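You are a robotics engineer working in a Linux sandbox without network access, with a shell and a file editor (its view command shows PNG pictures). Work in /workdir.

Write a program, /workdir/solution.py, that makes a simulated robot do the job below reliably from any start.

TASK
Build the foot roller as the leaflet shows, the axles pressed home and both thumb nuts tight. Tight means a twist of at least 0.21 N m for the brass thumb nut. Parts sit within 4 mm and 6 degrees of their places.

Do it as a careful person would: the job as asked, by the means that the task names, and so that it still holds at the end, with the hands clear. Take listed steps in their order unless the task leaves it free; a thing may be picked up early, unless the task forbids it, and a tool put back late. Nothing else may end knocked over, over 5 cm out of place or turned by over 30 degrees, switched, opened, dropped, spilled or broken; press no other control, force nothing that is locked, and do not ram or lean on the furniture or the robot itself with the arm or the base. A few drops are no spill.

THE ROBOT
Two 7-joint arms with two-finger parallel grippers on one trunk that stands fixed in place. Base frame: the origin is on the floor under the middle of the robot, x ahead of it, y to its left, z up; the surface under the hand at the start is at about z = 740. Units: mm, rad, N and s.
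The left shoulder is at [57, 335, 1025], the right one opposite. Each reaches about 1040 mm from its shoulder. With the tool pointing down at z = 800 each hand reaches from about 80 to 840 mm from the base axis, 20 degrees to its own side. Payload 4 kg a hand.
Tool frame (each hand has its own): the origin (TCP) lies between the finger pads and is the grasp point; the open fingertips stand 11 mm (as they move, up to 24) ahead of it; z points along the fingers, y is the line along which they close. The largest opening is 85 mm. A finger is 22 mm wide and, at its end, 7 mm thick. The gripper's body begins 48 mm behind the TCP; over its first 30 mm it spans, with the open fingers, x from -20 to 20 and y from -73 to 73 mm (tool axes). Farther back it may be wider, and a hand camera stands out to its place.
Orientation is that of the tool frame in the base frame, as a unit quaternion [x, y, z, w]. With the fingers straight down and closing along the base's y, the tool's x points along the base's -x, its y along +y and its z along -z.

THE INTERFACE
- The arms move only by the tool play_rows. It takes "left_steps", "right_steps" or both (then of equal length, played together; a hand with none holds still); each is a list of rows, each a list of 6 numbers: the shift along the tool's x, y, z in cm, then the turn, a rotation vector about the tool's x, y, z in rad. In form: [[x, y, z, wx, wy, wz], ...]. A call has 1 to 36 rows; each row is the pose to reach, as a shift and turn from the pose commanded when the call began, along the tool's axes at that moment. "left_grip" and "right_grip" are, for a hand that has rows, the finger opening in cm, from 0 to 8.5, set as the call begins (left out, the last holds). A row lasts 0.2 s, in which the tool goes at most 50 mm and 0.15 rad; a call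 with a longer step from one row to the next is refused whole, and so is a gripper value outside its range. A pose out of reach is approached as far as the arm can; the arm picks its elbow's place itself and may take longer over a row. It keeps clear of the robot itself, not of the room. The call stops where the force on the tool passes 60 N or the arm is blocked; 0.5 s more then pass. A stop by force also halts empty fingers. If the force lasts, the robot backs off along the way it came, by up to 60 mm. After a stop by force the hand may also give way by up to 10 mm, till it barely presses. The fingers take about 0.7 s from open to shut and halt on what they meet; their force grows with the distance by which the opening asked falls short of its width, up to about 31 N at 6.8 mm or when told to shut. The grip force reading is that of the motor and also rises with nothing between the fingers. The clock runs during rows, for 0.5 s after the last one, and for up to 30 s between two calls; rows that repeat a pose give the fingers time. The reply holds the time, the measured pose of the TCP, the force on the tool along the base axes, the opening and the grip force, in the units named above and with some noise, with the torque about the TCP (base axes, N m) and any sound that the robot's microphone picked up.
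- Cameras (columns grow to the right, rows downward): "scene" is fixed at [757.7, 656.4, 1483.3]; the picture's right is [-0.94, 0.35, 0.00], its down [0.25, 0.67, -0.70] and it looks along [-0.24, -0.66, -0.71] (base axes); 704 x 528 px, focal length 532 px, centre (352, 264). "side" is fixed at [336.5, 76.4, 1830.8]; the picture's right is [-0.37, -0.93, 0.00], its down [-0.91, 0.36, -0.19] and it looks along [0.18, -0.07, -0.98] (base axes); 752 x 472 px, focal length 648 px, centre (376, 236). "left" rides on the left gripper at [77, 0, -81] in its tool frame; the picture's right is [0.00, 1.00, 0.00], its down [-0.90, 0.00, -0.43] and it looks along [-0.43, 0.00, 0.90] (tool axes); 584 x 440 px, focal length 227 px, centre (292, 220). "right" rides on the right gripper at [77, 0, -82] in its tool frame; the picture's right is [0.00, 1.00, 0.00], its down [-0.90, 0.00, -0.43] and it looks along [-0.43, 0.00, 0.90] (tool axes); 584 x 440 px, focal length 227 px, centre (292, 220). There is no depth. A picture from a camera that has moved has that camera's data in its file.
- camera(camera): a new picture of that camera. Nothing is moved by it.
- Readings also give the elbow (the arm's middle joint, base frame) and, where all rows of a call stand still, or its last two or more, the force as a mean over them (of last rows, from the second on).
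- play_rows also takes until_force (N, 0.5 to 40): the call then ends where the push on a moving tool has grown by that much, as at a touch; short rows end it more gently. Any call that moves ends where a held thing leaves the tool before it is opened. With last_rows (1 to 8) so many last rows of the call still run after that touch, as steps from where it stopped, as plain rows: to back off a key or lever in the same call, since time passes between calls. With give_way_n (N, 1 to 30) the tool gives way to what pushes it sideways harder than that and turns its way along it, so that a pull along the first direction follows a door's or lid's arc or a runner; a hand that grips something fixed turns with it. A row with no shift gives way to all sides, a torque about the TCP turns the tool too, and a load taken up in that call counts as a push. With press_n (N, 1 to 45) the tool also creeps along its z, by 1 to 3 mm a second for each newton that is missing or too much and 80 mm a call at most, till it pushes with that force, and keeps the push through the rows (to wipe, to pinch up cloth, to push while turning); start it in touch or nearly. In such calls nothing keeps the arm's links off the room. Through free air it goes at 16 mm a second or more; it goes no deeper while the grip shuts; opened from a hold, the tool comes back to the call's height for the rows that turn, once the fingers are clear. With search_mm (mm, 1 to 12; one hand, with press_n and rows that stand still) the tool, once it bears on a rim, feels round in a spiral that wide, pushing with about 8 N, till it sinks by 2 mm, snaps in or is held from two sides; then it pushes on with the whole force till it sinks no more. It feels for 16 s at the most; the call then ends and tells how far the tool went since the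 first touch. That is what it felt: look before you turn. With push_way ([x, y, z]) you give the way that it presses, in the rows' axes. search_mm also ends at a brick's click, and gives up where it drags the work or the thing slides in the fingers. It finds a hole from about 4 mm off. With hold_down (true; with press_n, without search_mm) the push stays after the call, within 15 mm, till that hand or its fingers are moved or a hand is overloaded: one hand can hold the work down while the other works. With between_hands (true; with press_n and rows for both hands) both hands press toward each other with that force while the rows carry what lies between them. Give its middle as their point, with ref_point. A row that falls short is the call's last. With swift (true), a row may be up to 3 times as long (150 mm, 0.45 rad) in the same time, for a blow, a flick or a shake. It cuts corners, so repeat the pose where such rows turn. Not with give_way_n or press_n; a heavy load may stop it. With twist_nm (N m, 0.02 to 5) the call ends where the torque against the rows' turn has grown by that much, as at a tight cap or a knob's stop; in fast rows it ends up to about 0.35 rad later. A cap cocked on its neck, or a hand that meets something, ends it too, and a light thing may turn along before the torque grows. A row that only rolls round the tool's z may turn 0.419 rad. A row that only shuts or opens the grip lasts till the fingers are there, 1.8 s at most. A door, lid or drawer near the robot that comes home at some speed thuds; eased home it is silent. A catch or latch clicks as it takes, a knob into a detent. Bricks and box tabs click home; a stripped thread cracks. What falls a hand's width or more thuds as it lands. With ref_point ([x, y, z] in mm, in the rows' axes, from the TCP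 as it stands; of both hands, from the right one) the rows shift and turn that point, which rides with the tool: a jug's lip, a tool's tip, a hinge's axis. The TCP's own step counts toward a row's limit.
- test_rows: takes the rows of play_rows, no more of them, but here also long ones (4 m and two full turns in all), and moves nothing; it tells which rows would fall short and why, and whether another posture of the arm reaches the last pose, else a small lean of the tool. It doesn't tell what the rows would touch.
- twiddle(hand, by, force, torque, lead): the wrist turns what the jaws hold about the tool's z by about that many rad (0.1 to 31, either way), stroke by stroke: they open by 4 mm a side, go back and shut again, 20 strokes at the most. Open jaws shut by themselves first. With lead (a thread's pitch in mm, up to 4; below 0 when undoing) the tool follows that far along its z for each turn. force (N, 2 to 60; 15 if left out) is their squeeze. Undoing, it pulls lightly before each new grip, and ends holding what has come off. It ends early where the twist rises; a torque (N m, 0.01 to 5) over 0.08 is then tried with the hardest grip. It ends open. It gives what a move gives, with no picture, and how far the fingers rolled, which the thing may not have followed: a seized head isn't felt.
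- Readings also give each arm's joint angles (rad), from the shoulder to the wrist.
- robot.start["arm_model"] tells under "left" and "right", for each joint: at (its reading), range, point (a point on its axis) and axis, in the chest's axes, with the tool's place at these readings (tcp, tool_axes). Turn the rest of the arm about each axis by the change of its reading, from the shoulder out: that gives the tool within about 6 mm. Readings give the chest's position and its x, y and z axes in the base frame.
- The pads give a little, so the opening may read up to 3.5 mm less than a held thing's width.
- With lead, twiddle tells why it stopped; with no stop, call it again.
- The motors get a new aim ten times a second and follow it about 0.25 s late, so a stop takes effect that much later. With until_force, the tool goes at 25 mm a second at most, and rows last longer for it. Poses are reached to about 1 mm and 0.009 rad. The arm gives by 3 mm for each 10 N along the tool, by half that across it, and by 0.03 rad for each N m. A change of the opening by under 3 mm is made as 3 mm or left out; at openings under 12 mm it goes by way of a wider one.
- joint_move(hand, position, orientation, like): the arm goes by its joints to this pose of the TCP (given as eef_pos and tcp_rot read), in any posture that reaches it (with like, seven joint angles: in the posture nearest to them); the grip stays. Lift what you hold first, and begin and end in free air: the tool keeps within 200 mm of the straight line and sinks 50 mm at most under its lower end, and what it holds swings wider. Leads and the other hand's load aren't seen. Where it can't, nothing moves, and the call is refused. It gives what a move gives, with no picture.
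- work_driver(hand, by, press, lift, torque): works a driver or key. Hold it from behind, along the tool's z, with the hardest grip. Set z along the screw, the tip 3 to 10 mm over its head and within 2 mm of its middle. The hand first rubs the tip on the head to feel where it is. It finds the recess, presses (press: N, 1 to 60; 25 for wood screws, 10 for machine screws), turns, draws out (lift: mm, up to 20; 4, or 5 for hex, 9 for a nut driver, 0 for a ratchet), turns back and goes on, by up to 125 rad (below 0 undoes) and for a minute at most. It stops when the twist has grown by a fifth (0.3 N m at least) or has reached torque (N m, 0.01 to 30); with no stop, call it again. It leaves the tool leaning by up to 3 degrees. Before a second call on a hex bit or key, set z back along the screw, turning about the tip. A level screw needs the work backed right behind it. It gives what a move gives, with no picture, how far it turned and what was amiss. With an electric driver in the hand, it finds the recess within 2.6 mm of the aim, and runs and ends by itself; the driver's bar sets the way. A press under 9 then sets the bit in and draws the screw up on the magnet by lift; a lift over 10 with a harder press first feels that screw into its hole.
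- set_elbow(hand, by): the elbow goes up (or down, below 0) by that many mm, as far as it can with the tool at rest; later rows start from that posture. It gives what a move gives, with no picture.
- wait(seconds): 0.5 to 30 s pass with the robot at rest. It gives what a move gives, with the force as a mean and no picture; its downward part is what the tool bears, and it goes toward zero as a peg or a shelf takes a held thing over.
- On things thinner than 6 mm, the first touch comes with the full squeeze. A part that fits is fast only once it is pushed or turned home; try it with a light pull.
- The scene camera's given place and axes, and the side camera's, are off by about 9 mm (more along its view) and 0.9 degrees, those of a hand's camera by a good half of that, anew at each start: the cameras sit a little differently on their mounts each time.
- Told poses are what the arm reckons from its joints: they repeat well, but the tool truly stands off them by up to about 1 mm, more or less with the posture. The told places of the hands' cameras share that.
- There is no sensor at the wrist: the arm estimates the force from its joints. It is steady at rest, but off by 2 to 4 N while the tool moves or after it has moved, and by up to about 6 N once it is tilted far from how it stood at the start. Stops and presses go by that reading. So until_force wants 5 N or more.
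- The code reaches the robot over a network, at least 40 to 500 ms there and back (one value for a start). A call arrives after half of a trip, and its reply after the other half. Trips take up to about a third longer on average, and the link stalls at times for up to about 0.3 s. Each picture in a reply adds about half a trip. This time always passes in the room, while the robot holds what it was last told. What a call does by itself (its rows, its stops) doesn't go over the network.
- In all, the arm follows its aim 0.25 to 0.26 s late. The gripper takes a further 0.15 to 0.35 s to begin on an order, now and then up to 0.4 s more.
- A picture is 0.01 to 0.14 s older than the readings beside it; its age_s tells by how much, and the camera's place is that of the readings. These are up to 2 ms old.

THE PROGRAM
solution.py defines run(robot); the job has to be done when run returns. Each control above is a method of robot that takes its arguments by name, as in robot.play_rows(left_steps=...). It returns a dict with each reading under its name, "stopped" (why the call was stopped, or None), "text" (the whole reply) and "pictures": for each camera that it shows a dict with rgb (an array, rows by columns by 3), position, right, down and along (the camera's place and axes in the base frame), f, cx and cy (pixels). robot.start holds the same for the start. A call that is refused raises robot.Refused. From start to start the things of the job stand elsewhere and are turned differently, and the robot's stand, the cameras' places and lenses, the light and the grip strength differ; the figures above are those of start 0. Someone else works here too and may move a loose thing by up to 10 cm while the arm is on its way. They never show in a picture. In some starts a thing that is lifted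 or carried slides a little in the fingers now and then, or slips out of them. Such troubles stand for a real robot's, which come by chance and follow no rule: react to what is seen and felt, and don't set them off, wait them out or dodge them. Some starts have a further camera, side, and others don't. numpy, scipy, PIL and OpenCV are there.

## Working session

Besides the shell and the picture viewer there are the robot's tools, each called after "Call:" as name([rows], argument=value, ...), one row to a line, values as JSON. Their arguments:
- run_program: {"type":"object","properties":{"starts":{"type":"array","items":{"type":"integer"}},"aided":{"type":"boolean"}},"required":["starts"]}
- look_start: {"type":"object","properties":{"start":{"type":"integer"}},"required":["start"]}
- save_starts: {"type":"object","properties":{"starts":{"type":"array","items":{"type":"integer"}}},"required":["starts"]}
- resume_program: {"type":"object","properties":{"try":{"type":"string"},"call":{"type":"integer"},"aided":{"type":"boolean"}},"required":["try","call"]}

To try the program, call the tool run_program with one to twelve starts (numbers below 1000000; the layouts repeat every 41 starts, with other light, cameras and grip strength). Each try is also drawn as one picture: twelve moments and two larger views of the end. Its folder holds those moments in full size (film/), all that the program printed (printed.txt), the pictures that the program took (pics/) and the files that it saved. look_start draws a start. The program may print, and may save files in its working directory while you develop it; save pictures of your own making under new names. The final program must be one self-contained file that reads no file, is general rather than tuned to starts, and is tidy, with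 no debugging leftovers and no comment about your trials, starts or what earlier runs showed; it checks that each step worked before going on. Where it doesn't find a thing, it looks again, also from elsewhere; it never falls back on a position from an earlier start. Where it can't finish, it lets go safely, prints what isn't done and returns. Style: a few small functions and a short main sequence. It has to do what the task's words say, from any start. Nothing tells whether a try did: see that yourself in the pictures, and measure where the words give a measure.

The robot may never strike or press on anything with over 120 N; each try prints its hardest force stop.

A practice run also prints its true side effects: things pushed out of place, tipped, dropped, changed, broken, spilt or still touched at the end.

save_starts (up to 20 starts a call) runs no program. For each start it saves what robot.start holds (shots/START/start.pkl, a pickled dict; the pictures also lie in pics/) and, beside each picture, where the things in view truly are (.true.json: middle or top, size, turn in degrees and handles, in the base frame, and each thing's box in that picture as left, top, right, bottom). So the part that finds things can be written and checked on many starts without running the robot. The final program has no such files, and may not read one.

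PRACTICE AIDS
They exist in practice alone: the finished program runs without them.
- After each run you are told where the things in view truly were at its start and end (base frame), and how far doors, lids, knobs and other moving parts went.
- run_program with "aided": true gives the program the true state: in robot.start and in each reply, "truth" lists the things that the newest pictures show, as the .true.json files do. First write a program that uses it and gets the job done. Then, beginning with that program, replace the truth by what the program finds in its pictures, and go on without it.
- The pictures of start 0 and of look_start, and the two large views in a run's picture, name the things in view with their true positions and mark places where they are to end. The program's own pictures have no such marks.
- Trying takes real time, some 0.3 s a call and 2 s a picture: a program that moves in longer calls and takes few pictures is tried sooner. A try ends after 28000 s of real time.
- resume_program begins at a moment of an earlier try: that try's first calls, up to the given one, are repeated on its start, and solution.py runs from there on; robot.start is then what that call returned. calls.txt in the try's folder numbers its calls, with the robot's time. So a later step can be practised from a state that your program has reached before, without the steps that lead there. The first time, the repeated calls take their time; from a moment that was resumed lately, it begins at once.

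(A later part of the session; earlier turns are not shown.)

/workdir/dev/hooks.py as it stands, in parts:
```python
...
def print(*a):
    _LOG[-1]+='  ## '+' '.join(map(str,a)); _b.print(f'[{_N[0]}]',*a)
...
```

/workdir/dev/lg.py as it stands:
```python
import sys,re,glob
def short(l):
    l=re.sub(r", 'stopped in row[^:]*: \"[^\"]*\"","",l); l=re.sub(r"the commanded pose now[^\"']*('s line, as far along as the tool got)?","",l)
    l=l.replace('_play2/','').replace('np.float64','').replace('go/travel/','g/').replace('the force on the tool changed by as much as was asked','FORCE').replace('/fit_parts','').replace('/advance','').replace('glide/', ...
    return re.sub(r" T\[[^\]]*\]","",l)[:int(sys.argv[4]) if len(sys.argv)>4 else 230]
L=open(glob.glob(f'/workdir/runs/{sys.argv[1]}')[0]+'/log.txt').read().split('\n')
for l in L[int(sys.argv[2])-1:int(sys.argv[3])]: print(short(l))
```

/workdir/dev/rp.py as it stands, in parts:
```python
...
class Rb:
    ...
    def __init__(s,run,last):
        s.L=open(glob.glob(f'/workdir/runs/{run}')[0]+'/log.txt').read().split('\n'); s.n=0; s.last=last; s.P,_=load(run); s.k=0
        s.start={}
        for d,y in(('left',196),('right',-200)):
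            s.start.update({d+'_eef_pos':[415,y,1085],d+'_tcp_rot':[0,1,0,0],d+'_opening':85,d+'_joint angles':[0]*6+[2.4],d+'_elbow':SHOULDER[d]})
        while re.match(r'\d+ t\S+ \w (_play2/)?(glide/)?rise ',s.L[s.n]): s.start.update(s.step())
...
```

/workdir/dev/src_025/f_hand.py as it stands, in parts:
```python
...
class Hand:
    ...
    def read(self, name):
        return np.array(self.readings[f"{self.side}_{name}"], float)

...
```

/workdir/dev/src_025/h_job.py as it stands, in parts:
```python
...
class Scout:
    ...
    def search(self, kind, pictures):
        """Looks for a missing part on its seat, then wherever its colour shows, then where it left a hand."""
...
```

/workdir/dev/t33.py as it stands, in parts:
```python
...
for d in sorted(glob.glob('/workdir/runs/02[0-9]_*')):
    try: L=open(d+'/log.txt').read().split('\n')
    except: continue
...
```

Call:
run_program(starts=[63,77,44,46,49,52,61,62,66,67,75,76], aided=true)

```text
start 63: the program ran to its end; ended at 1540 s after 520 calls; force stops 0; side effects: none; picture: runs/025_start63/film.png
truly, at the start (base frame, mm): foot roller frame middle [527.0, -196.0, 817.0], turned 168.0 degrees; wooden side bar middle [518.0, 23.0, 748.0], turned -82.0 degrees; pale ribbed roller middle [501.0, 419.0, 767.0], turned -176.0 degrees; pale ribbed roller middle [653.0, 104.0, 767.0], turned -66.0 degrees; pale ribbed roller middle [524.0, 325.0, 767.0], turned 131.0 degrees; pale ribbed roller middle [669.0, 464.0, 767.0], turned 177.0 degrees; dark knobbed roller middle [621.0, 207.0, 767.0], turned -53.0 degrees; dark knobbed roller middle [453.0, 253.0, 767.0], turned -22.0 degrees; dark knobbed roller middle [518.0, 507.0, 767.0], turned -62.0 degrees; dark knobbed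 roller middle [743.0, 127.0, 767.0], turned 77.0 degrees; red fluted roller middle [540.0, -328.0, 758.0], turned -177.0 degrees; red fluted roller middle [812.0, -36.0, 758.0], turned -174.0 degrees; red fluted roller middle [757.0, -349.0, 758.0], turned -109.0 degrees; steel axle middle [680.0, -214.0, 812.0], turned 178.0 degrees; steel axle middle [679.0, -264.0, 812.0], turned 178.0 degrees; steel axle middle [677.0, -314.0, 812.0], turned 178.0 degrees
truly, at the end (base frame, mm): foot roller frame middle [531.0, -178.0, 817.0], turned 178.0 degrees; wooden side bar middle [532.0, -179.0, 875.0], turned 178.0 degrees; pale ribbed roller middle [625.0, -182.0, 785.0], turned 124.0 degrees; pale ribbed roller middle [438.0, -174.0, 785.0], turned -81.0 degrees; pale ribbed roller middle [625.0, -181.0, 839.0], turned 55.0 degrees; pale ribbed roller middle [438.0, -175.0, 839.0], turned 123.0 degrees; dark knobbed roller middle [579.0, -180.0, 839.0], turned -57.0 degrees; dark knobbed roller middle [485.0, -177.0, 839.0], turned -34.0 degrees; dark knobbed roller middle [485.0, -176.0, 785.0], turned -88.0 degrees; dark knobbed roller middle [579.0, -180.0, 785.0], turned 100.0 degrees; red fluted roller middle [532.0, -178.0, 776.0], turned -172.0 degrees; red fluted roller middle [532.0, -178.0, 847.0], turned 155.0 degrees; red fluted roller middle [532.0, -178.0, 812.0], turned -111.0 degrees; steel axle middle [485.0, -176.0, 813.0], turned -165.0 degrees; steel axle middle [531.0, -178.0, 813.0], turned -164.0 degrees; steel axle middle [578.0, -180.0, 813.0], turned -160.0 degrees
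[410] Trouble: the fingers have lost the nut.
[455] proud 1.0 {('nut', -2): 69.1}
[518] proud 1.0 {('nut', 2): 37.9}
[518] The foot roller is built.

start 77: the program ran to its end; ended at 1238 s after 504 calls; force stops 0; side effects: none; picture: runs/025_start77/film.png
truly, at the start (base frame, mm): foot roller frame middle [721.0, 2.0, 817.0], turned -174.0 degrees; wooden side bar middle [443.0, -10.0, 748.0], turned -109.0 degrees; pale ribbed roller middle [399.0, 228.0, 767.0], turned 92.0 degrees; pale ribbed roller middle [400.0, 423.0, 767.0], turned 30.0 degrees; pale ribbed roller middle [646.0, 107.0, 767.0], turned -77.0 degrees; pale ribbed roller middle [551.0, 267.0, 767.0], turned -78.0 degrees; dark knobbed roller middle [634.0, 219.0, 767.0], turned 21.0 degrees; dark knobbed roller middle [410.0, 310.0, 767.0], turned -158.0 degrees; dark knobbed roller middle [603.0, 326.0, 767.0], turned 90.0 degrees; dark knobbed roller middle [557.0, 178.0, 767.0], turned 70.0 degrees; red fluted roller middle [421.0, -354.0, 758.0], turned -110.0 degrees; red fluted roller middle [376.0, -259.0, 758.0], turned 161.0 degrees; red fluted roller middle [638.0, -411.0, 758.0], turned -114.0 degrees; steel axle middle [629.0, -204.0, 812.0], turned -179.0 degrees; steel axle middle [630.0, -254.0, 812.0], turned -179.0 degrees; steel axle middle [631.0, -304.0, 812.0], turned -179.0 degrees
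truly, at the end (base frame, mm): foot roller frame middle [552.0, -13.0, 817.0], turned -176.0 degrees; wooden side bar middle [553.0, -14.0, 875.0], turned -176.0 degrees; pale ribbed roller middle [458.0, -20.0, 839.0], turned 73.0 degrees; pale ribbed roller middle [647.0, -7.0, 839.0], turned 78.0 degrees; pale ribbed roller middle [459.0, -20.0, 785.0], turned -91.0 degrees; pale ribbed roller middle [647.0, -6.0, 785.0], turned 3.0 degrees; dark knobbed roller middle [506.0, -17.0, 839.0], turned 21.0 degrees; dark knobbed roller middle [600.0, -11.0, 839.0], turned 133.0 degrees; dark knobbed roller middle [600.0, -11.0, 785.0], turned 117.0 degrees; dark knobbed roller middle [506.0, -16.0, 785.0], turned 73.0 degrees; red fluted roller middle [553.0, -13.0, 812.0], turned -31.0 degrees; red fluted roller middle [552.0, -13.0, 847.0], turned -131.0 degrees; red fluted roller middle [553.0, -13.0, 776.0], turned -96.0 degrees; steel axle middle [599.0, -10.0, 813.0], turned 178.0 degrees; steel axle middle [552.0, -13.0, 813.0], turned -157.0 degrees; brass thumb nut middle [459.0, -20.0, 889.0], turned -152.0 degrees
[450] proud 0.8 {('nut', -2): 37.8}
[502] proud 1.3 {('nut', 2): 38.3}
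[502] The foot roller is built.

start 44: the program ran to its end; ended at 1544 s after 676 calls; force stops 0; side effects: none; picture: runs/025_start44/film.png
truly, at the start (base frame, mm): foot roller frame middle [572.0, 29.0, 817.0], turned -96.0 degrees; wooden side bar middle [449.0, 55.0, 748.0], turned -88.0 degrees; pale ribbed roller middle [466.0, 245.0, 767.0], turned 5.0 degrees; pale ribbed roller middle [556.0, 461.0, 767.0], turned -159.0 degrees; pale ribbed roller middle [564.0, 256.0, 767.0], turned -92.0 degrees; pale ribbed roller middle [468.0, 313.0, 767.0], turned 89.0 degrees; dark knobbed roller middle [548.0, 351.0, 767.0], turned 107.0 degrees; dark knobbed roller middle [685.0, 210.0, 767.0], turned 118.0 degrees; dark knobbed roller middle [674.0, 103.0, 767.0], turned -165.0 degrees; dark knobbed roller middle [455.0, 494.0, 767.0], turned -18.0 degrees; red fluted roller middle [452.0, -163.0, 758.0], turned 135.0 degrees; red fluted roller middle [729.0, -57.0, 758.0], turned 15.0 degrees; red fluted roller middle [552.0, -201.0, 758.0], turned 57.0 degrees; steel axle middle [705.0, -185.0, 812.0], turned -175.0 degrees; steel axle middle [710.0, -235.0, 812.0], turned -175.0 degrees; steel axle middle [714.0, -285.0, 812.0], turned -175.0 degrees
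truly, at the end (base frame, mm): foot roller frame middle [588.0, 44.0, 817.0], turned -95.0 degrees; wooden side bar middle [589.0, 45.0, 875.0], turned -95.0 degrees; pale ribbed roller middle [580.0, -49.0, 785.0], turned -1.0 degrees; pale ribbed roller middle [580.0, -49.0, 839.0], turned 130.0 degrees; pale ribbed roller middle [597.0, 139.0, 785.0], turned -139.0 degrees; pale ribbed roller middle [597.0, 139.0, 839.0], turned 45.0 degrees; dark knobbed roller middle [592.0, 91.0, 839.0], turned 153.0 degrees; dark knobbed roller middle [585.0, -2.0, 785.0], turned 37.0 degrees; dark knobbed roller middle [584.0, -2.0, 839.0], turned 137.0 degrees; dark knobbed roller middle [593.0, 92.0, 785.0], turned -118.0 degrees; red fluted roller middle [588.0, 44.0, 776.0], turned 83.0 degrees; red fluted roller middle [588.0, 44.0, 847.0], turned 63.0 degrees; red fluted roller middle [588.0, 44.0, 812.0], turned 21.0 degrees; steel axle middle [584.0, -2.0, 813.0], turned -106.0 degrees; steel axle middle [592.0, 91.0, 813.0], turned -130.0 degrees; steel axle middle [588.0, 44.0, 813.0], turned -143.0 degrees
[91] Trouble: the axle slipped out of the right hand.
[302] Trouble: the dark slipped out of the left hand.
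[504] proud 1.3 {('nut', -2): 40.0}
[514] Trouble: the nut slipped out of the right hand.
[564] Trouble: the nut does not go onto its seat.
[627] Trouble: the right hand was stopped in row 1 (right hand): the held thing left the tool; the commanded pose is now the measured one.
[674] proud 1.3 {('nut', 2): 54.6}
[674] The foot roller is built.

start 46: the program ran to its end; ended at 2280 s after 861 calls; force stops 0; side effects: none; picture: runs/025_start46/film.png
truly, at the start (base frame, mm): foot roller frame middle [572.0, -89.0, 817.0], turned 72.0 degrees; wooden side bar middle [454.0, -94.0, 748.0], turned -118.0 degrees; pale ribbed roller middle [724.0, -88.0, 767.0], turned -13.0 degrees; pale ribbed roller middle [562.0, 255.0, 767.0], turned 117.0 degrees; pale ribbed roller middle [678.0, 137.0, 767.0], turned -10.0 degrees; pale ribbed roller middle [539.0, 112.0, 767.0], turned -4.0 degrees; dark knobbed roller middle [491.0, 224.0, 767.0], turned -7.0 degrees; dark knobbed roller middle [606.0, 373.0, 767.0], turned -154.0 degrees; dark knobbed roller middle [482.0, 129.0, 767.0], turned 107.0 degrees; dark knobbed roller middle [792.0, 170.0, 767.0], turned -88.0 degrees; red fluted roller middle [685.0, -387.0, 758.0], turned -132.0 degrees; red fluted roller middle [502.0, -501.0, 758.0], turned 151.0 degrees; red fluted roller middle [562.0, -282.0, 758.0], turned 86.0 degrees; steel axle middle [618.0, -325.0, 812.0], turned 166.0 degrees; steel axle middle [606.0, -373.0, 812.0], turned 166.0 degrees; steel axle middle [594.0, -422.0, 812.0], turned 166.0 degrees
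truly, at the end (base frame, mm): foot roller frame middle [583.0, -104.0, 817.0], turned 72.0 degrees; wooden side bar middle [584.0, -104.0, 875.0], turned -108.0 degrees; pale ribbed roller middle [612.0, -13.0, 839.0], turned -1.0 degrees; pale ribbed roller middle [555.0, -193.0, 839.0], turned 63.0 degrees; pale ribbed roller middle [555.0, -193.0, 785.0], turned -79.0 degrees; pale ribbed roller middle [611.0, -13.0, 785.0], turned -7.0 degrees; dark knobbed roller middle [597.0, -58.0, 839.0], turned -92.0 degrees; dark knobbed roller middle [568.0, -148.0, 785.0], turned 118.0 degrees; dark knobbed roller middle [597.0, -59.0, 785.0], turned 41.0 degrees; dark knobbed roller middle [569.0, -148.0, 839.0], turned -161.0 degrees; red fluted roller middle [584.0, -104.0, 776.0], turned -58.0 degrees; red fluted roller middle [583.0, -104.0, 812.0], turned -116.0 degrees; red fluted roller middle [584.0, -104.0, 847.0], turned 163.0 degrees; steel axle middle [597.0, -59.0, 813.0], turned -151.0 degrees; steel axle middle [569.0, -148.0, 813.0], turned 128.0 degrees; steel axle middle [583.0, -104.0, 813.0], turned -169.0 degrees
[96] proud -15.6 {('axle', -1): 0.0}
[96] Trouble: an axle does not go home.
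[163] Trouble: no such part is in sight.
[247] proud -15.0 {('axle', -1): 0.0}
[247] Trouble: an axle does not go home.
[298] Trouble: the axle slipped out of the right hand.
[348] Trouble: the fingers did not shut on the axle.
[411] Trouble: the fingers did not shut on the axle.
[594] Trouble: the dark is not where it was.
[760] proud 0.7 {('nut', -2): 45.2}
[801] Trouble: the right hand was stopped in row 1 (right hand): the held thing left the tool; the commanded pose is now the measured one.
[839] Trouble: the right hand was stopped in row 1 (right hand): the held thing left the tool; the commanded pose is now the measured one.
[861] CUT OFF

start 49: the program ran to its end; ended at 1918 s after 663 calls; force stops 0; side effects: none; picture: runs/025_start49/film.png
truly, at the start (base frame, mm): foot roller frame middle [540.0, -2.0, 817.0], turned 59.0 degrees; wooden side bar middle [419.0, 69.0, 748.0], turned -101.0 degrees; pale ribbed roller middle [510.0, 283.0, 767.0], turned -101.0 degrees; pale ribbed roller middle [563.0, 471.0, 767.0], turned -93.0 degrees; pale ribbed roller middle [695.0, 115.0, 767.0], turned -100.0 degrees; pale ribbed roller middle [594.0, 303.0, 767.0], turned 27.0 degrees; dark knobbed roller middle [624.0, 362.0, 767.0], turned 82.0 degrees; dark knobbed roller middle [626.0, 198.0, 767.0], turned -19.0 degrees; dark knobbed roller middle [486.0, 389.0, 767.0], turned 8.0 degrees; dark knobbed roller middle [690.0, -95.0, 767.0], turned 150.0 degrees; red fluted roller middle [598.0, -349.0, 758.0], turned -37.0 degrees; red fluted roller middle [354.0, -366.0, 758.0], turned 139.0 degrees; red fluted roller middle [477.0, -352.0, 758.0], turned 94.0 degrees; steel axle middle [574.0, -250.0, 812.0], turned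 167.0 degrees; steel axle middle [563.0, -298.0, 812.0], turned 167.0 degrees; steel axle middle [551.0, -347.0, 812.0], turned 167.0 degrees
truly, at the end (base frame, mm): foot roller frame middle [561.0, 1.0, 817.0], turned 57.0 degrees; wooden side bar middle [562.0, 1.0, 875.0], turned -122.0 degrees; pale ribbed roller middle [612.0, 79.0, 785.0], turned -81.0 degrees; pale ribbed roller middle [511.0, -78.0, 839.0], turned 177.0 degrees; pale ribbed roller middle [510.0, -77.0, 785.0], turned -161.0 degrees; pale ribbed roller middle [613.0, 80.0, 839.0], turned 32.0 degrees; dark knobbed roller middle [587.0, 40.0, 785.0], turned 113.0 degrees; dark knobbed roller middle [537.0, -39.0, 785.0], turned -113.0 degrees; dark knobbed roller middle [537.0, -39.0, 839.0], turned -101.0 degrees; dark knobbed roller middle [587.0, 40.0, 839.0], turned 164.0 degrees; red fluted roller middle [561.0, 0.0, 812.0], turned 12.0 degrees; red fluted roller middle [562.0, 1.0, 847.0], turned 177.0 degrees; red fluted roller middle [561.0, 1.0, 776.0], turned 153.0 degrees; steel axle middle [587.0, 41.0, 813.0], turned -165.0 degrees; steel axle middle [561.0, 1.0, 813.0], turned -164.0 degrees; steel axle middle [536.0, -38.0, 813.0], turned -161.0 degrees
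[382] proud 0.8 {('nut', -2): 63.2}
[421] Trouble: the right hand was stopped in row 1 (right hand): the held thing left the tool; the commanded pose is now the measured one.
[458] Trouble: the right hand was stopped in row 1 (right hand): the held thing left the tool; the commanded pose is now the measured one.
[495] Trouble: the right hand was stopped in row 1 (right hand): the held thing left the tool; the commanded pose is now the measured one.
[533] Trouble: the right hand was stopped in row 1 (right hand): the held thing left the tool; the commanded pose is now the measured one.
[572] Trouble: the right hand was stopped in row 1 (right hand): the held thing left the tool; the commanded pose is now the measured one.
[610] Trouble: the right hand was stopped in row 1 (right hand): the held thing left the tool; the commanded pose is now the measured one.
[661] proud 0.7 {('nut', 2): 111.8}
[661] The foot roller is built.

start 52: the program ran to its end; ended at 1226 s after 470 calls; force stops 0; side effects: none; picture: runs/025_start52/film.png
truly, at the start (base frame, mm): foot roller frame middle [442.0, -62.0, 817.0], turned -141.0 degrees; wooden side bar middle [334.0, -378.0, 748.0], turned -90.0 degrees; pale ribbed roller middle [387.0, 88.0, 767.0], turned -64.0 degrees; pale ribbed roller middle [484.0, 430.0, 767.0], turned -130.0 degrees; pale ribbed roller middle [467.0, 161.0, 767.0], turned 69.0 degrees; pale ribbed roller middle [387.0, 318.0, 767.0], turned -106.0 degrees; dark knobbed roller middle [481.0, 253.0, 767.0], turned -9.0 degrees; dark knobbed roller middle [349.0, 218.0, 767.0], turned -65.0 degrees; dark knobbed roller middle [540.0, 279.0, 767.0], turned 138.0 degrees; dark knobbed roller middle [372.0, 402.0, 767.0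], turned 59.0 degrees; red fluted roller middle [605.0, -143.0, 758.0], turned 139.0 degrees; red fluted roller middle [499.0, -255.0, 758.0], turned 173.0 degrees; red fluted roller middle [412.0, -377.0, 758.0], turned 100.0 degrees; steel axle middle [547.0, -288.0, 812.0], turned -179.0 degrees; steel axle middle [547.0, -338.0, 812.0], turned -179.0 degrees; steel axle middle [548.0, -388.0, 812.0], turned -179.0 degrees
truly, at the end (base frame, mm): foot roller frame middle [445.0, -63.0, 817.0], turned -143.0 degrees; wooden side bar middle [446.0, -63.0, 875.0], turned 37.0 degrees; pale ribbed roller middle [370.0, -119.0, 785.0], turned -76.0 degrees; pale ribbed roller middle [521.0, -6.0, 785.0], turned -142.0 degrees; pale ribbed roller middle [371.0, -119.0, 839.0], turned 51.0 degrees; pale ribbed roller middle [520.0, -7.0, 839.0], turned -117.0 degrees; dark knobbed roller middle [483.0, -35.0, 785.0], turned 27.0 degrees; dark knobbed roller middle [483.0, -35.0, 839.0], turned -23.0 degrees; dark knobbed roller middle [408.0, -91.0, 785.0], turned 15.0 degrees; dark knobbed roller middle [408.0, -91.0, 839.0], turned 67.0 degrees; red fluted roller middle [445.0, -63.0, 776.0], turned 42.0 degrees; red fluted roller middle [445.0, -62.0, 812.0], turned -164.0 degrees; red fluted roller middle [445.0, -63.0, 847.0], turned 141.0 degrees; steel axle middle [483.0, -35.0, 813.0], turned -153.0 degrees; steel axle middle [445.0, -63.0, 813.0], turned -145.0 degrees; steel axle middle [408.0, -91.0, 813.0], turned -137.0 degrees
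[380] proud 1.0 {('nut', -2): 37.8}
[419] Trouble: the right hand was stopped in row 1 (right hand): the held thing left the tool; the commanded pose is now the measured one.
[468] proud 1.0 {('nut', 2): 37.6}
[468] The foot roller is built.

start 61: the program ran to its end; ended at 1389 s after 600 calls; force stops 0; side effects: none; picture: runs/025_start61/film.png
truly, at the start (base frame, mm): foot roller frame middle [510.0, 76.0, 817.0], turned -92.0 degrees; wooden side bar middle [392.0, 219.0, 748.0], turned 98.0 degrees; pale ribbed roller middle [452.0, 559.0, 767.0], turned -114.0 degrees; pale ribbed roller middle [606.0, 118.0, 767.0], turned -110.0 degrees; pale ribbed roller middle [623.0, 240.0, 767.0], turned 27.0 degrees; pale ribbed roller middle [629.0, 547.0, 767.0], turned 14.0 degrees; dark knobbed roller middle [652.0, 46.0, 767.0], turned -163.0 degrees; dark knobbed roller middle [605.0, 422.0, 767.0], turned -63.0 degrees; dark knobbed roller middle [547.0, 285.0, 767.0], turned -136.0 degrees; dark knobbed roller middle [412.0, 421.0, 767.0], turned -103.0 degrees; red fluted roller middle [628.0, -58.0, 758.0], turned 59.0 degrees; red fluted roller middle [469.0, -260.0, 758.0], turned 178.0 degrees; red fluted roller middle [697.0, -252.0, 758.0], turned -137.0 degrees; steel axle middle [625.0, -153.0, 812.0], turned 179.0 degrees; steel axle middle [624.0, -203.0, 812.0], turned 179.0 degrees; steel axle middle [624.0, -253.0, 812.0], turned 179.0 degrees
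truly, at the end (base frame, mm): foot roller frame middle [523.0, 78.0, 817.0], turned -93.0 degrees; wooden side bar middle [523.0, 77.0, 875.0], turned -94.0 degrees; pale ribbed roller middle [517.0, -17.0, 839.0], turned 131.0 degrees; pale ribbed roller middle [517.0, -16.0, 785.0], turned -88.0 degrees; pale ribbed roller middle [529.0, 171.0, 839.0], turned 93.0 degrees; pale ribbed roller middle [529.0, 172.0, 785.0], turned -60.0 degrees; dark knobbed roller middle [526.0, 125.0, 839.0], turned 150.0 degrees; dark knobbed roller middle [526.0, 124.0, 785.0], turned -158.0 degrees; dark knobbed roller middle [520.0, 31.0, 785.0], turned 148.0 degrees; dark knobbed roller middle [520.0, 32.0, 839.0], turned 163.0 degrees; red fluted roller middle [522.0, 78.0, 776.0], turned 4.0 degrees; red fluted roller middle [522.0, 78.0, 812.0], turned 142.0 degrees; red fluted roller middle [523.0, 78.0, 847.0], turned -74.0 degrees; steel axle middle [526.0, 125.0, 813.0], turned -140.0 degrees; steel axle middle [520.0, 31.0, 813.0], turned -141.0 degrees; steel axle middle [523.0, 78.0, 813.0], turned -152.0 degrees
[130] Trouble: the pale slipped out of the left hand.
[241] Trouble: the dark is not where it was.
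[445] proud 0.9 {('nut', -2): 38.7}
[454] Trouble: the nut slipped out of the right hand.
[512] Trouble: the right hand was stopped in row 1 (right hand): the held thing left the tool; the commanded pose is now the measured one.
[551] Trouble: the right hand was stopped in row 1 (right hand): the held thing left the tool; the commanded pose is now the measured one.
[598] proud 1.4 {('nut', 2): 42.8}
[598] The foot roller is built.

start 62: the program ran to its end; ended at 1366 s after 562 calls; force stops 0; side effects: none; picture: runs/025_start62/film.png
truly, at the start (base frame, mm): foot roller frame middle [511.0, 13.0, 817.0], turned 147.0 degrees; wooden side bar middle [498.0, -240.0, 748.0], turned 69.0 degrees; pale ribbed roller middle [774.0, 101.0, 767.0], turned 58.0 degrees; pale ribbed roller middle [411.0, -86.0, 767.0], turned 63.0 degrees; pale ribbed roller middle [641.0, 162.0, 767.0], turned -75.0 degrees; pale ribbed roller middle [587.0, 364.0, 767.0], turned 60.0 degrees; dark knobbed roller middle [703.0, -56.0, 767.0], turned -10.0 degrees; dark knobbed roller middle [649.0, 306.0, 767.0], turned 133.0 degrees; dark knobbed roller middle [613.0, 106.0, 767.0], turned 88.0 degrees; dark knobbed roller middle [709.0, 51.0, 767.0], turned 24.0 degrees; red fluted roller middle [610.0, -522.0, 758.0], turned -132.0 degrees; red fluted roller middle [403.0, -418.0, 758.0], turned 80.0 degrees; red fluted roller middle [494.0, -473.0, 758.0], turned -57.0 degrees; steel axle middle [591.0, -356.0, 812.0], turned 166.0 degrees; steel axle middle [579.0, -405.0, 812.0], turned 166.0 degrees; steel axle middle [567.0, -453.0, 812.0], turned 166.0 degrees
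truly, at the end (base frame, mm): foot roller frame middle [517.0, 9.0, 817.0], turned 149.0 degrees; wooden side bar middle [518.0, 9.0, 875.0], turned -31.0 degrees; pale ribbed roller middle [436.0, 58.0, 839.0], turned 37.0 degrees; pale ribbed roller middle [598.0, -40.0, 785.0], turned 37.0 degrees; pale ribbed roller middle [436.0, 57.0, 785.0], turned -149.0 degrees; pale ribbed roller middle [597.0, -40.0, 839.0], turned 25.0 degrees; dark knobbed roller middle [477.0, 34.0, 839.0], turned -11.0 degrees; dark knobbed roller middle [558.0, -15.0, 839.0], turned 105.0 degrees; dark knobbed roller middle [557.0, -16.0, 785.0], turned 70.0 degrees; dark knobbed roller middle [477.0, 34.0, 785.0], turned 9.0 degrees; red fluted roller middle [517.0, 8.0, 776.0], turned -122.0 degrees; red fluted roller middle [517.0, 8.0, 847.0], turned 89.0 degrees; red fluted roller middle [516.0, 9.0, 812.0], turned -56.0 degrees; steel axle middle [477.0, 34.0, 813.0], turned 167.0 degrees; steel axle middle [557.0, -15.0, 813.0], turned 178.0 degrees; steel axle middle [517.0, 9.0, 813.0], turned -142.0 degrees
[326] Trouble: the bar has shifted in the fingers.
[371] Trouble: the bar has shifted in the fingers.
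[471] proud 1.3 {('nut', -2): 37.7}
[512] Trouble: the right hand was stopped in row 1 (right hand): the held thing left the tool; the commanded pose is now the measured one.
[560] proud 0.5 {('nut', 2): 38.2}
[560] The foot roller is built.

start 66: the program ran to its end; ended at 1726 s after 666 calls; force stops 0; side effects: none; picture: runs/025_start66/film.png
truly, at the start (base frame, mm): foot roller frame middle [611.0, -86.0, 817.0], turned -93.0 degrees; wooden side bar middle [455.0, -105.0, 748.0], turned -108.0 degrees; pale ribbed roller middle [636.0, 421.0, 767.0], turned 72.0 degrees; pale ribbed roller middle [545.0, 189.0, 767.0], turned 109.0 degrees; pale ribbed roller middle [815.0, 157.0, 767.0], turned 53.0 degrees; pale ribbed roller middle [551.0, 318.0, 767.0], turned 160.0 degrees; dark knobbed roller middle [736.0, 194.0, 767.0], turned 79.0 degrees; dark knobbed roller middle [650.0, 336.0, 767.0], turned -120.0 degrees; dark knobbed roller middle [753.0, -109.0, 767.0], turned -7.0 degrees; dark knobbed roller middle [618.0, 207.0, 767.0], turned 91.0 degrees; red fluted roller middle [595.0, -265.0, 758.0], turned -11.0 degrees; red fluted roller middle [556.0, -391.0, 758.0], turned -102.0 degrees; red fluted roller middle [742.0, -226.0, 758.0], turned 45.0 degrees; steel axle middle [652.0, -327.0, 812.0], turned 167.0 degrees; steel axle middle [640.0, -376.0, 812.0], turned 167.0 degrees; steel axle middle [629.0, -425.0, 812.0], turned 167.0 degrees
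truly, at the end (base frame, mm): foot roller frame middle [634.0, -83.0, 817.0], turned -94.0 degrees; wooden side bar middle [634.0, -82.0, 875.0], turned -94.0 degrees; pale ribbed roller middle [641.0, 11.0, 785.0], turned 15.0 degrees; pale ribbed roller middle [628.0, -176.0, 785.0], turned 114.0 degrees; pale ribbed roller middle [628.0, -177.0, 839.0], turned -4.0 degrees; pale ribbed roller middle [642.0, 11.0, 839.0], turned 115.0 degrees; dark knobbed roller middle [632.0, -129.0, 785.0], turned 5.0 degrees; dark knobbed roller middle [639.0, -35.0, 785.0], turned 165.0 degrees; dark knobbed roller middle [631.0, -129.0, 839.0], turned 66.0 degrees; dark knobbed roller middle [638.0, -35.0, 839.0], turned 28.0 degrees; red fluted roller middle [634.0, -82.0, 812.0], turned 36.0 degrees; red fluted roller middle [634.0, -82.0, 776.0], turned -19.0 degrees; red fluted roller middle [634.0, -82.0, 847.0], turned 104.0 degrees; steel axle middle [631.0, -129.0, 813.0], turned -145.0 degrees; steel axle middle [638.0, -36.0, 813.0], turned -134.0 degrees; steel axle middle [634.0, -83.0, 813.0], turned -164.0 degrees
[245] Trouble: the dark is not where it was.
[248] Trouble: the dark is not where it was.
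[389] proud 1.1 {('nut', -2): 38.8}
[427] Trouble: the right hand was stopped in row 1 (right hand): the held thing left the tool; the commanded pose is now the measured one.
[464] Trouble: the right hand was stopped in row 1 (right hand): the held thing left the tool; the commanded pose is now the measured one.
[502] Trouble: the right hand was stopped in row 1 (right hand): the held thing left the tool; the commanded pose is now the measured one.
[539] Trouble: the right hand was stopped in row 1 (right hand): the held thing left the tool; the commanded pose is now the measured one.
[577] Trouble: the right hand was stopped in row 1 (right hand): the held thing left the tool; the commanded pose is now the measured one.
[615] Trouble: the right hand was stopped in row 1 (right hand): the held thing left the tool; the commanded pose is now the measured one.
[664] proud 0.6 {('nut', 2): 92.7}
[664] The foot roller is built.

start 67: the program ran to its end; ended at 1428 s after 515 calls; force stops 0; side effects: none; picture: runs/025_start67/film.png
truly, at the start (base frame, mm): foot roller frame middle [552.0, -40.0, 817.0], turned -105.0 degrees; wooden side bar middle [403.0, -140.0, 748.0], turned 87.0 degrees; pale ribbed roller middle [634.0, 343.0, 767.0], turned -60.0 degrees; pale ribbed roller middle [715.0, 489.0, 767.0], turned 146.0 degrees; pale ribbed roller middle [469.0, 365.0, 767.0], turned 3.0 degrees; pale ribbed roller middle [703.0, 290.0, 767.0], turned -101.0 degrees; dark knobbed roller middle [599.0, 161.0, 767.0], turned -103.0 degrees; dark knobbed roller middle [563.0, 343.0, 767.0], turned -12.0 degrees; dark knobbed roller middle [683.0, 134.0, 767.0], turned 27.0 degrees; dark knobbed roller middle [517.0, 199.0, 767.0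], turned 85.0 degrees; red fluted roller middle [509.0, -251.0, 758.0], turned 177.0 degrees; red fluted roller middle [690.0, -92.0, 758.0], turned -178.0 degrees; red fluted roller middle [395.0, -357.0, 758.0], turned -52.0 degrees; steel axle middle [632.0, -217.0, 812.0], turned 170.0 degrees; steel axle middle [623.0, -266.0, 812.0], turned 170.0 degrees; steel axle middle [614.0, -315.0, 812.0], turned 170.0 degrees
truly, at the end (base frame, mm): foot roller frame middle [547.0, -42.0, 817.0], turned -108.0 degrees; wooden side bar middle [547.0, -41.0, 875.0], turned 72.0 degrees; pale ribbed roller middle [517.0, -131.0, 785.0], turned -144.0 degrees; pale ribbed roller middle [575.0, 48.0, 785.0], turned 61.0 degrees; pale ribbed roller middle [576.0, 48.0, 839.0], turned -48.0 degrees; pale ribbed roller middle [517.0, -131.0, 839.0], turned -161.0 degrees; dark knobbed roller middle [532.0, -86.0, 785.0], turned 174.0 degrees; dark knobbed roller middle [561.0, 3.0, 839.0], turned -106.0 degrees; dark knobbed roller middle [532.0, -86.0, 839.0], turned -42.0 degrees; dark knobbed roller middle [561.0, 3.0, 785.0], turned 13.0 degrees; red fluted roller middle [547.0, -41.0, 776.0], turned -131.0 degrees; red fluted roller middle [546.0, -41.0, 847.0], turned -139.0 degrees; red fluted roller middle [547.0, -41.0, 812.0], turned 13.0 degrees; steel axle middle [532.0, -86.0, 813.0], turned -159.0 degrees; steel axle middle [561.0, 3.0, 813.0], turned -166.0 degrees; steel axle middle [547.0, -42.0, 813.0], turned -164.0 degrees
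[168] Trouble: the pale is not where it was.
[356] Trouble: the nut does not go onto its seat.
[450] proud 1.1 {('nut', 2): 38.4}
[513] proud 0.9 {('nut', -2): 41.9}
[513] The foot roller is built.

start 75: the program ran to its end; ended at 1414 s after 611 calls; force stops 0; side effects: none; picture: runs/025_start75/film.png
truly, at the start (base frame, mm): foot roller frame middle [377.0, -76.0, 817.0], turned -92.0 degrees; wooden side bar middle [285.0, -79.0, 748.0], turned 93.0 degrees; pale ribbed roller middle [467.0, 313.0, 767.0], turned 117.0 degrees; pale ribbed roller middle [444.0, 96.0, 767.0], turned -78.0 degrees; pale ribbed roller middle [465.0, 17.0, 767.0], turned -153.0 degrees; pale ribbed roller middle [339.0, 259.0, 767.0], turned -112.0 degrees; dark knobbed roller middle [246.0, 231.0, 767.0], turned 175.0 degrees; dark knobbed roller middle [389.0, 193.0, 767.0], turned 167.0 degrees; dark knobbed roller middle [530.0, -29.0, 767.0], turned 40.0 degrees; dark knobbed roller middle [504.0, -148.0, 767.0], turned 75.0 degrees; red fluted roller middle [343.0, -449.0, 758.0], turned 100.0 degrees; red fluted roller middle [321.0, -319.0, 758.0], turned 33.0 degrees; red fluted roller middle [479.0, -268.0, 758.0], turned -123.0 degrees; steel axle middle [521.0, -315.0, 812.0], turned -179.0 degrees; steel axle middle [521.0, -365.0, 812.0], turned -179.0 degrees; steel axle middle [522.0, -415.0, 812.0], turned -179.0 degrees
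truly, at the end (base frame, mm): foot roller frame middle [382.0, -73.0, 817.0], turned -92.0 degrees; wooden side bar middle [383.0, -73.0, 875.0], turned 88.0 degrees; pale ribbed roller middle [379.0, -166.0, 839.0], turned 53.0 degrees; pale ribbed roller middle [387.0, 22.0, 785.0], turned -80.0 degrees; pale ribbed roller middle [387.0, 21.0, 839.0], turned -145.0 degrees; pale ribbed roller middle [378.0, -167.0, 785.0], turned -161.0 degrees; dark knobbed roller middle [381.0, -120.0, 839.0], turned 145.0 degrees; dark knobbed roller middle [381.0, -119.0, 785.0], turned 115.0 degrees; dark knobbed roller middle [385.0, -26.0, 839.0], turned -4.0 degrees; dark knobbed roller middle [384.0, -26.0, 785.0], turned 35.0 degrees; red fluted roller middle [383.0, -72.0, 812.0], turned -156.0 degrees; red fluted roller middle [383.0, -72.0, 776.0], turned 124.0 degrees; red fluted roller middle [382.0, -72.0, 847.0], turned -70.0 degrees; steel axle middle [384.0, -26.0, 813.0], turned -123.0 degrees; steel axle middle [381.0, -120.0, 813.0], turned -125.0 degrees; steel axle middle [382.0, -73.0, 813.0], turned -131.0 degrees
[407] proud 1.2 {('nut', -2): 38.3}
[447] Trouble: the right hand was stopped in row 1 (right hand): the held thing left the tool; the commanded pose is now the measured one.
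[486] Trouble: the right hand was stopped in row 1 (right hand): the held thing left the tool; the commanded pose is now the measured one.
[523] Trouble: the right hand was stopped in row 1 (right hand): the held thing left the tool; the commanded pose is now the measured one.
[561] Trouble: the right hand was stopped in row 1 (right hand): the held thing left the tool; the commanded pose is now the measured one.
[609] proud 1.0 {('nut', 2): 51.8}
[609] The foot roller is built.

start 76: the program ran to its end; ended at 1525 s after 694 calls; force stops 0; side effects: none; picture: runs/025_start76/film.png
truly, at the start (base frame, mm): foot roller frame middle [493.0, -36.0, 817.0], turned 92.0 degrees; wooden side bar middle [330.0, 27.0, 748.0], turned 94.0 degrees; pale ribbed roller middle [488.0, 158.0, 767.0], turned 99.0 degrees; pale ribbed roller middle [572.0, 205.0, 767.0], turned 109.0 degrees; pale ribbed roller middle [322.0, 265.0, 767.0], turned -154.0 degrees; pale ribbed roller middle [374.0, 416.0, 767.0], turned -135.0 degrees; dark knobbed roller middle [413.0, 341.0, 767.0], turned 149.0 degrees; dark knobbed roller middle [457.0, 462.0, 767.0], turned 14.0 degrees; dark knobbed roller middle [306.0, 472.0, 767.0], turned -9.0 degrees; dark knobbed roller middle [595.0, 7.0, 767.0], turned 105.0 degrees; red fluted roller middle [621.0, -88.0, 758.0], turned 44.0 degrees; red fluted roller middle [439.0, -246.0, 758.0], turned -90.0 degrees; red fluted roller middle [567.0, -239.0, 758.0], turned -41.0 degrees; steel axle middle [615.0, -158.0, 812.0], turned -169.0 degrees; steel axle middle [625.0, -207.0, 812.0], turned -169.0 degrees; steel axle middle [635.0, -256.0, 812.0], turned -169.0 degrees
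truly, at the end (base frame, mm): foot roller frame middle [491.0, -49.0, 817.0], turned 91.0 degrees; wooden side bar middle [491.0, -49.0, 875.0], turned 91.0 degrees; pale ribbed roller middle [489.0, 45.0, 785.0], turned 102.0 degrees; pale ribbed roller middle [489.0, 45.0, 839.0], turned 73.0 degrees; pale ribbed roller middle [494.0, -143.0, 785.0], turned 160.0 degrees; pale ribbed roller middle [492.0, -143.0, 839.0], turned 165.0 degrees; dark knobbed roller middle [489.0, -2.0, 785.0], turned 55.0 degrees; dark knobbed roller middle [490.0, -1.0, 839.0], turned -85.0 degrees; dark knobbed roller middle [492.0, -97.0, 839.0], turned -141.0 degrees; dark knobbed roller middle [492.0, -97.0, 785.0], turned 67.0 degrees; red fluted roller middle [490.0, -50.0, 776.0], turned 99.0 degrees; red fluted roller middle [490.0, -48.0, 812.0], turned -31.0 degrees; red fluted roller middle [490.0, -49.0, 847.0], turned 28.0 degrees; steel axle middle [492.0, -96.0, 813.0], turned -128.0 degrees; steel axle middle [489.0, -2.0, 813.0], turned -129.0 degrees; steel axle middle [491.0, -49.0, 813.0], turned -102.0 degrees
[57] Trouble: the axle slipped out of the right hand.
[266] Trouble: the dark slipped out of the left hand.
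[327] Trouble: the dark slipped out of the left hand.
[328] Trouble: the left hand was stopped in row 3 (left hand): the held thing left the tool; the commanded pose is now the measured one.
[379] Trouble: the dark is not where it was.
[425] Trouble: the dark is not where it was.
[627] proud 1.0 {('nut', -2): 37.9}
[692] proud 1.1 {('nut', 2): 37.8}
[692] The foot roller is built.
```

```bash
cd /workdir; python3 dev/lg.py 025_start52 408 422 330 | sed -e 's/ q\[.*\]//'
```

```text
408 t957.1 r go/steadied/__enter__ {'right_grip': (4.1)} p[368.1, -230.7, 960.0] h-2.023 l-0.302 F[-0.4, 1.0, 1.3] o42.2 g0.1
409 t958.4 r go/steadied/__enter__ {'right_grip': (4.1)} p[367.0, -229.0, 956.4] h-2.012 l-0.303 F[0.1, 0.7, 2.6] o42.2 g0.1
410 t960.2 r go/steadied/__enter__ {'right_grip': (4.1)} p[367.2, -123.3, 937.6] h-2.013 l-0.296 F[-2.1, 1.8, 0.8] o42.2 g0.1
411 t961.4 r go/steadied/__enter__ {'right_grip': (4.1)} p[368.3, -124.1, 934.3] h-2.022 l-0.300 F[-2.4, 2.2, 1.8] o42.2 g0.0
412 t963.5 r feel/hold_frame/steadied/__enter__ {'until_force': 8} p[366.8, -124.0, 912.6] h-2.014 l-0.295 F[-1.5, 1.9, 0.1] o42.2 g0.1
413 t965.6 r grip/hold_frame/steadied/__enter__/tighten {'right_grip': 0.0} p[367.1, -124.0, 912.9] h-2.014 l-0.295 F[-0.1, 1.9, 0.6] o27.0 g32.7
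414 t968.1 r press_down/steadied/__enter__/tighten {'press_n': 25, 'push_way': [0.2909668139093893, 0.006233575139270864, 0.9567128387057435], 'hold_down': True} p[367.4, -123.4, 908.8] h-2.009 l-0.303 F[-5.4, -0.4, 25.4] o27.0 g32.9
415 t1028.4 l turn_nut/run_down/tighten {'by': 31, 'lead': (1.0), 'torque': 0.45, 'force': 15} p[518.4, -5.5, 913.2] h-3.965 l-0.008 F[0.3, 2.0, -0.9] o40.7 g0.0 {'fingers rolled': 12.741, 'strokes': 5}
416 t1088.2 l turn_nut/run_down/tighten {'by': 31, 'lead': (1.0), 'torque': 0.45, 'force': 15} p[519.7, -5.0, 910.2] h-3.973 l-0.013 F[-0.3, 1.6, -0.5] o40.7 g0.0 {'fingers rolled': 12.566, 'strokes': 5}
417 t1116.3 l turn_nut/run_down/tighten {'by': 31, 'lead': (1.0), 'torque': 0.45, 'force': 15} p[519.2, -5.6, 910.5] h-3.232 l-0.005 F[0.4, 1.3, -1.5] o41.0 g0.1 {'stopped': 'the twist at the wrist rose to the torque asked for', 'fingers rolled': 2.862, 'strokes': 3}
418 t1118.1 r grip/let_go/steadied/__exit__/tighten {'right_grip': 3.9} p[369.1, -122.6, 907.6] h-2.016 l-0.305 F[-2.8, 2.5, 19.8] o36.5 g2.4
419 t1119.2 r rise/go/steadied p[366.1, -124.5, 926.6] h-2.015 l-0.300 F[-0.8, 2.0, -1.1] o39.1 g0.0 {'stopped': 'stopped in row 1 (right hand): the held thing left the tool; the commanded pose is now the measured one'}  ## Trouble: the right hand was stopped in row 1 (right hand): the held
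420 t1120.3 r rise/go/park p[366.1, -124.5, 936.3] h-2.013 l-0.302 F[-1.5, 2.0, -0.6] o39.1 g0.0
421 t1124.1 r go/park/travel p[267.7, -334.9, 1079.7] h0.002 l0.000 F[-0.3, 1.9, -0.8] o39.1 g0.0
422 t1125.2 l rise/go/travel p[519.2, -6.3, 934.4] h-3.232 l-0.002 F[0.1, 1.5, -1.1] o41.0 g0.0
```

```bash
cd /workdir && cat > dev/nt.py <<'E'
"""nt.py RUN.. : the nut turning, in short"""
import sys,re,glob,ast
for run in sys.argv[1:]:
    print('==',run); L=open(glob.glob(f'/workdir/runs/{run}')[0]+'/log.txt').read().split('\n')
    for l in L:
        m=re.match(r"(\d+) t\S+ (\w) (\S+) (\{.*?\}) p(\[.*?\]) h\S+ l(\S+) F(\[.*?\]).* o(\S+) g\S+ (\{.*\}) q",l)
        if not m: continue
        p=[round(x) for x in eval(m[5])]; F=[round(x) for x in eval(m[7])]; ex=ast.literal_eval(m[9])
        if 'turn_nut' in m[3] and 'grip' not in m[3]:
            f=re.search(r"'force': (\d+)",m[4])
            print(f" {m[1]}{m[2]} {p} f{f[1] if f else '-'} r{ex.get('fingers rolled',0):.1f}/{ex.get('strokes')} {(ex.get('stopped') or '').replace('the twist at the wrist rose to the torque asked for','TORQUE')[:90]}",end=';')
        if 'press_down/steadied' in m[3]: print(f" PRESS l{m[6][:5]} F{F} {(ex.get('stopped') or '')[-40:]}",end=';')
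        if '##' in l and ('proud' in l and 'nut' in l or 'tighten' in m[3] or 'steadied' in m[3]): print(l[l.index('##'):][:40])
E
python3 dev/nt.py 025_start49 025_start63 025_start66 025_start75 | tr -d ','
```

```text
== 025_start49
 358r [492 -82 913] f- r9.4/4 ; PRESS l-0.45 F[-7 4 25] ; 366r [494 -82 913] f15 r16.1/6 ; 367r [494 -82 912] f15 r12.6/5 ; 368r [493 -82 914] f15 r12.6/5 ; 369r [492 -82 914] f60 r12.6/5 ;## proud 0.8 {('nut' -2): 63.2}
 409l [594 76 914] f- r9.4/4 ; PRESS l-0.45 F[-6 1 24] ; 417l [595 78 913] f15 r12.6/5 ; 418l [597 77 912] f15 r12.6/5 ; 419l [596 78 913] f15 r6.9/5 TORQUE;## Trouble: the right hand was stopped i
 PRESS l-0.31 F[-9 -2 25] ; 456l [598 76 910] f15 r7.6/7 it turns too hard or the strokes slip at about 0.41 N m;## Trouble: the right hand was stopped i
 PRESS l-0.31 F[-7 -2 25] ; 493l [601 78 910] f60 r12.6/5 ;## Trouble: the right hand was stopped i
 PRESS l-0.45 F[-7 -1 25] ; 531l [604 78 909] f60 r12.6/5 ;## Trouble: the right hand was stopped i
 PRESS l-0.15 F[-7 0 25] ; 570l [608 78 910] f60 r12.6/5 ;## Trouble: the right hand was stopped i
 PRESS l-0.15 F[-6 -1 25] ; 608l [610 78 910] f60 r12.6/5 ;## Trouble: the right hand was stopped i
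 PRESS l0.762 F[-6 -2 25] ; 648l [612 79 910] f60 r12.6/5 ;## proud 0.7 {('nut' 2): 111.8}  ## The
== 025_start63
 391r [625 -174 914] f- r9.4/4 ; PRESS l0.623 F[-5 8 25] ; 399r [626 -175 914] f15 r12.6/5 ; 400r [625 -175 913] f15 r12.6/5 ; 401r [625 -176 913] f15 r8.7/7 ; 402r [625 -175 915] f15 r10.1/5 ; 403r [624 -178 920] f60 r6.5/4 the grip shut on nothing;## Trouble: the fingers have lost the nu
 PRESS l0.464 F[-6 8 25] ; 443r [625 -178 910] f60 r9.2/7 ;## proud 1.0 {('nut' -2): 69.1}
 495r [435 -174 913] f- r9.4/4 ; PRESS l0.770 F[-7 5 24] ; 503r [438 -175 913] f15 r13.3/5 ; 504r [439 -175 912] f15 r12.6/5 ; 505r [437 -174 912] f15 r2.6/3 it turns too hard or the strokes slip at about 0.39 N m;## proud 1.0 {('nut' 2): 37.9}  ## The 
== 025_start66
 367r [607 -179 913] f- r9.4/4 ; PRESS l-0.46 F[-6 3 25] ; 375r [609 -178 912] f15 r12.7/5 ; 376r [608 -179 913] f15 r15.7/6 ; 377r [608 -179 911] f15 r0.9/2 TORQUE;## proud 1.1 {('nut' -2): 38.8}
 416l [623 8 913] f- r9.4/5 ; PRESS l-0.45 F[-7 -2 26] ; 424l [624 8 913] f15 r15.5/6 ; 425l [624 9 912] f15 r13.3/7 TORQUE;## Trouble: the right hand was stopped i
 PRESS l-0.30 F[-8 -1 25] ; 462l [628 8 911] f15 r7.1/6 TORQUE;## Trouble: the right hand was stopped i
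 PRESS l-0.30 F[-6 0 25] ; 500l [629 9 911] f60 r7.7/7 TORQUE;## Trouble: the right hand was stopped i
 PRESS l-0.46 F[-7 -1 25] ; 537l [633 9 910] f60 r10.4/6 ;## Trouble: the right hand was stopped i
 PRESS l-0.29 F[-8 -3 26] ; 575l [636 10 910] f60 r7.3/6 ;## Trouble: the right hand was stopped i
 PRESS l-0.45 F[-4 -2 25] ; 613l [638 11 911] f60 r9.5/6 TORQUE;## Trouble: the right hand was stopped i
 PRESS l0.758 F[-8 -4 26] ; 651l [639 10 909] f60 r12.4/5 ;## proud 0.6 {('nut' 2): 92.7}  ## The 
== 025_start75
 384r [372 -167 913] f- r9.4/4 ; PRESS l-0.45 F[-2 1 23] ; 392r [372 -168 913] f15 r13.4/5 ; 393r [372 -168 912] f15 r12.6/5 ; 394r [370 -168 912] f15 r2.9/3 TORQUE;## proud 1.2 {('nut' -2): 38.3}
 436l [382 20 914] f- r9.4/4 ; PRESS l-0.45 F[-4 -3 24] ; 444l [382 20 912] f15 r13.1/5 ; 445l [380 21 910] f15 r15.4/7 TORQUE;## Trouble: the right hand was stopped i
 PRESS l-0.30 F[-4 -2 24] ; 484l [382 22 910] f15 r7.8/7 TORQUE;## Trouble: the right hand was stopped i
 PRESS l-0.30 F[-3 -3 24] ; 521l [385 22 911] f60 r5.7/7 TORQUE;## Trouble: the right hand was stopped i
 PRESS l-0.30 F[-3 -2 25] ; 559l [385 22 909] f60 r0.2/2 TORQUE;## Trouble: the right hand was stopped i
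 PRESS l-0.45 F[-2 -2 25] ; 597l [385 22 910] f60 r0.2/2 TORQUE;## proud 1.0 {('nut' 2): 51.8}  ## The 
```

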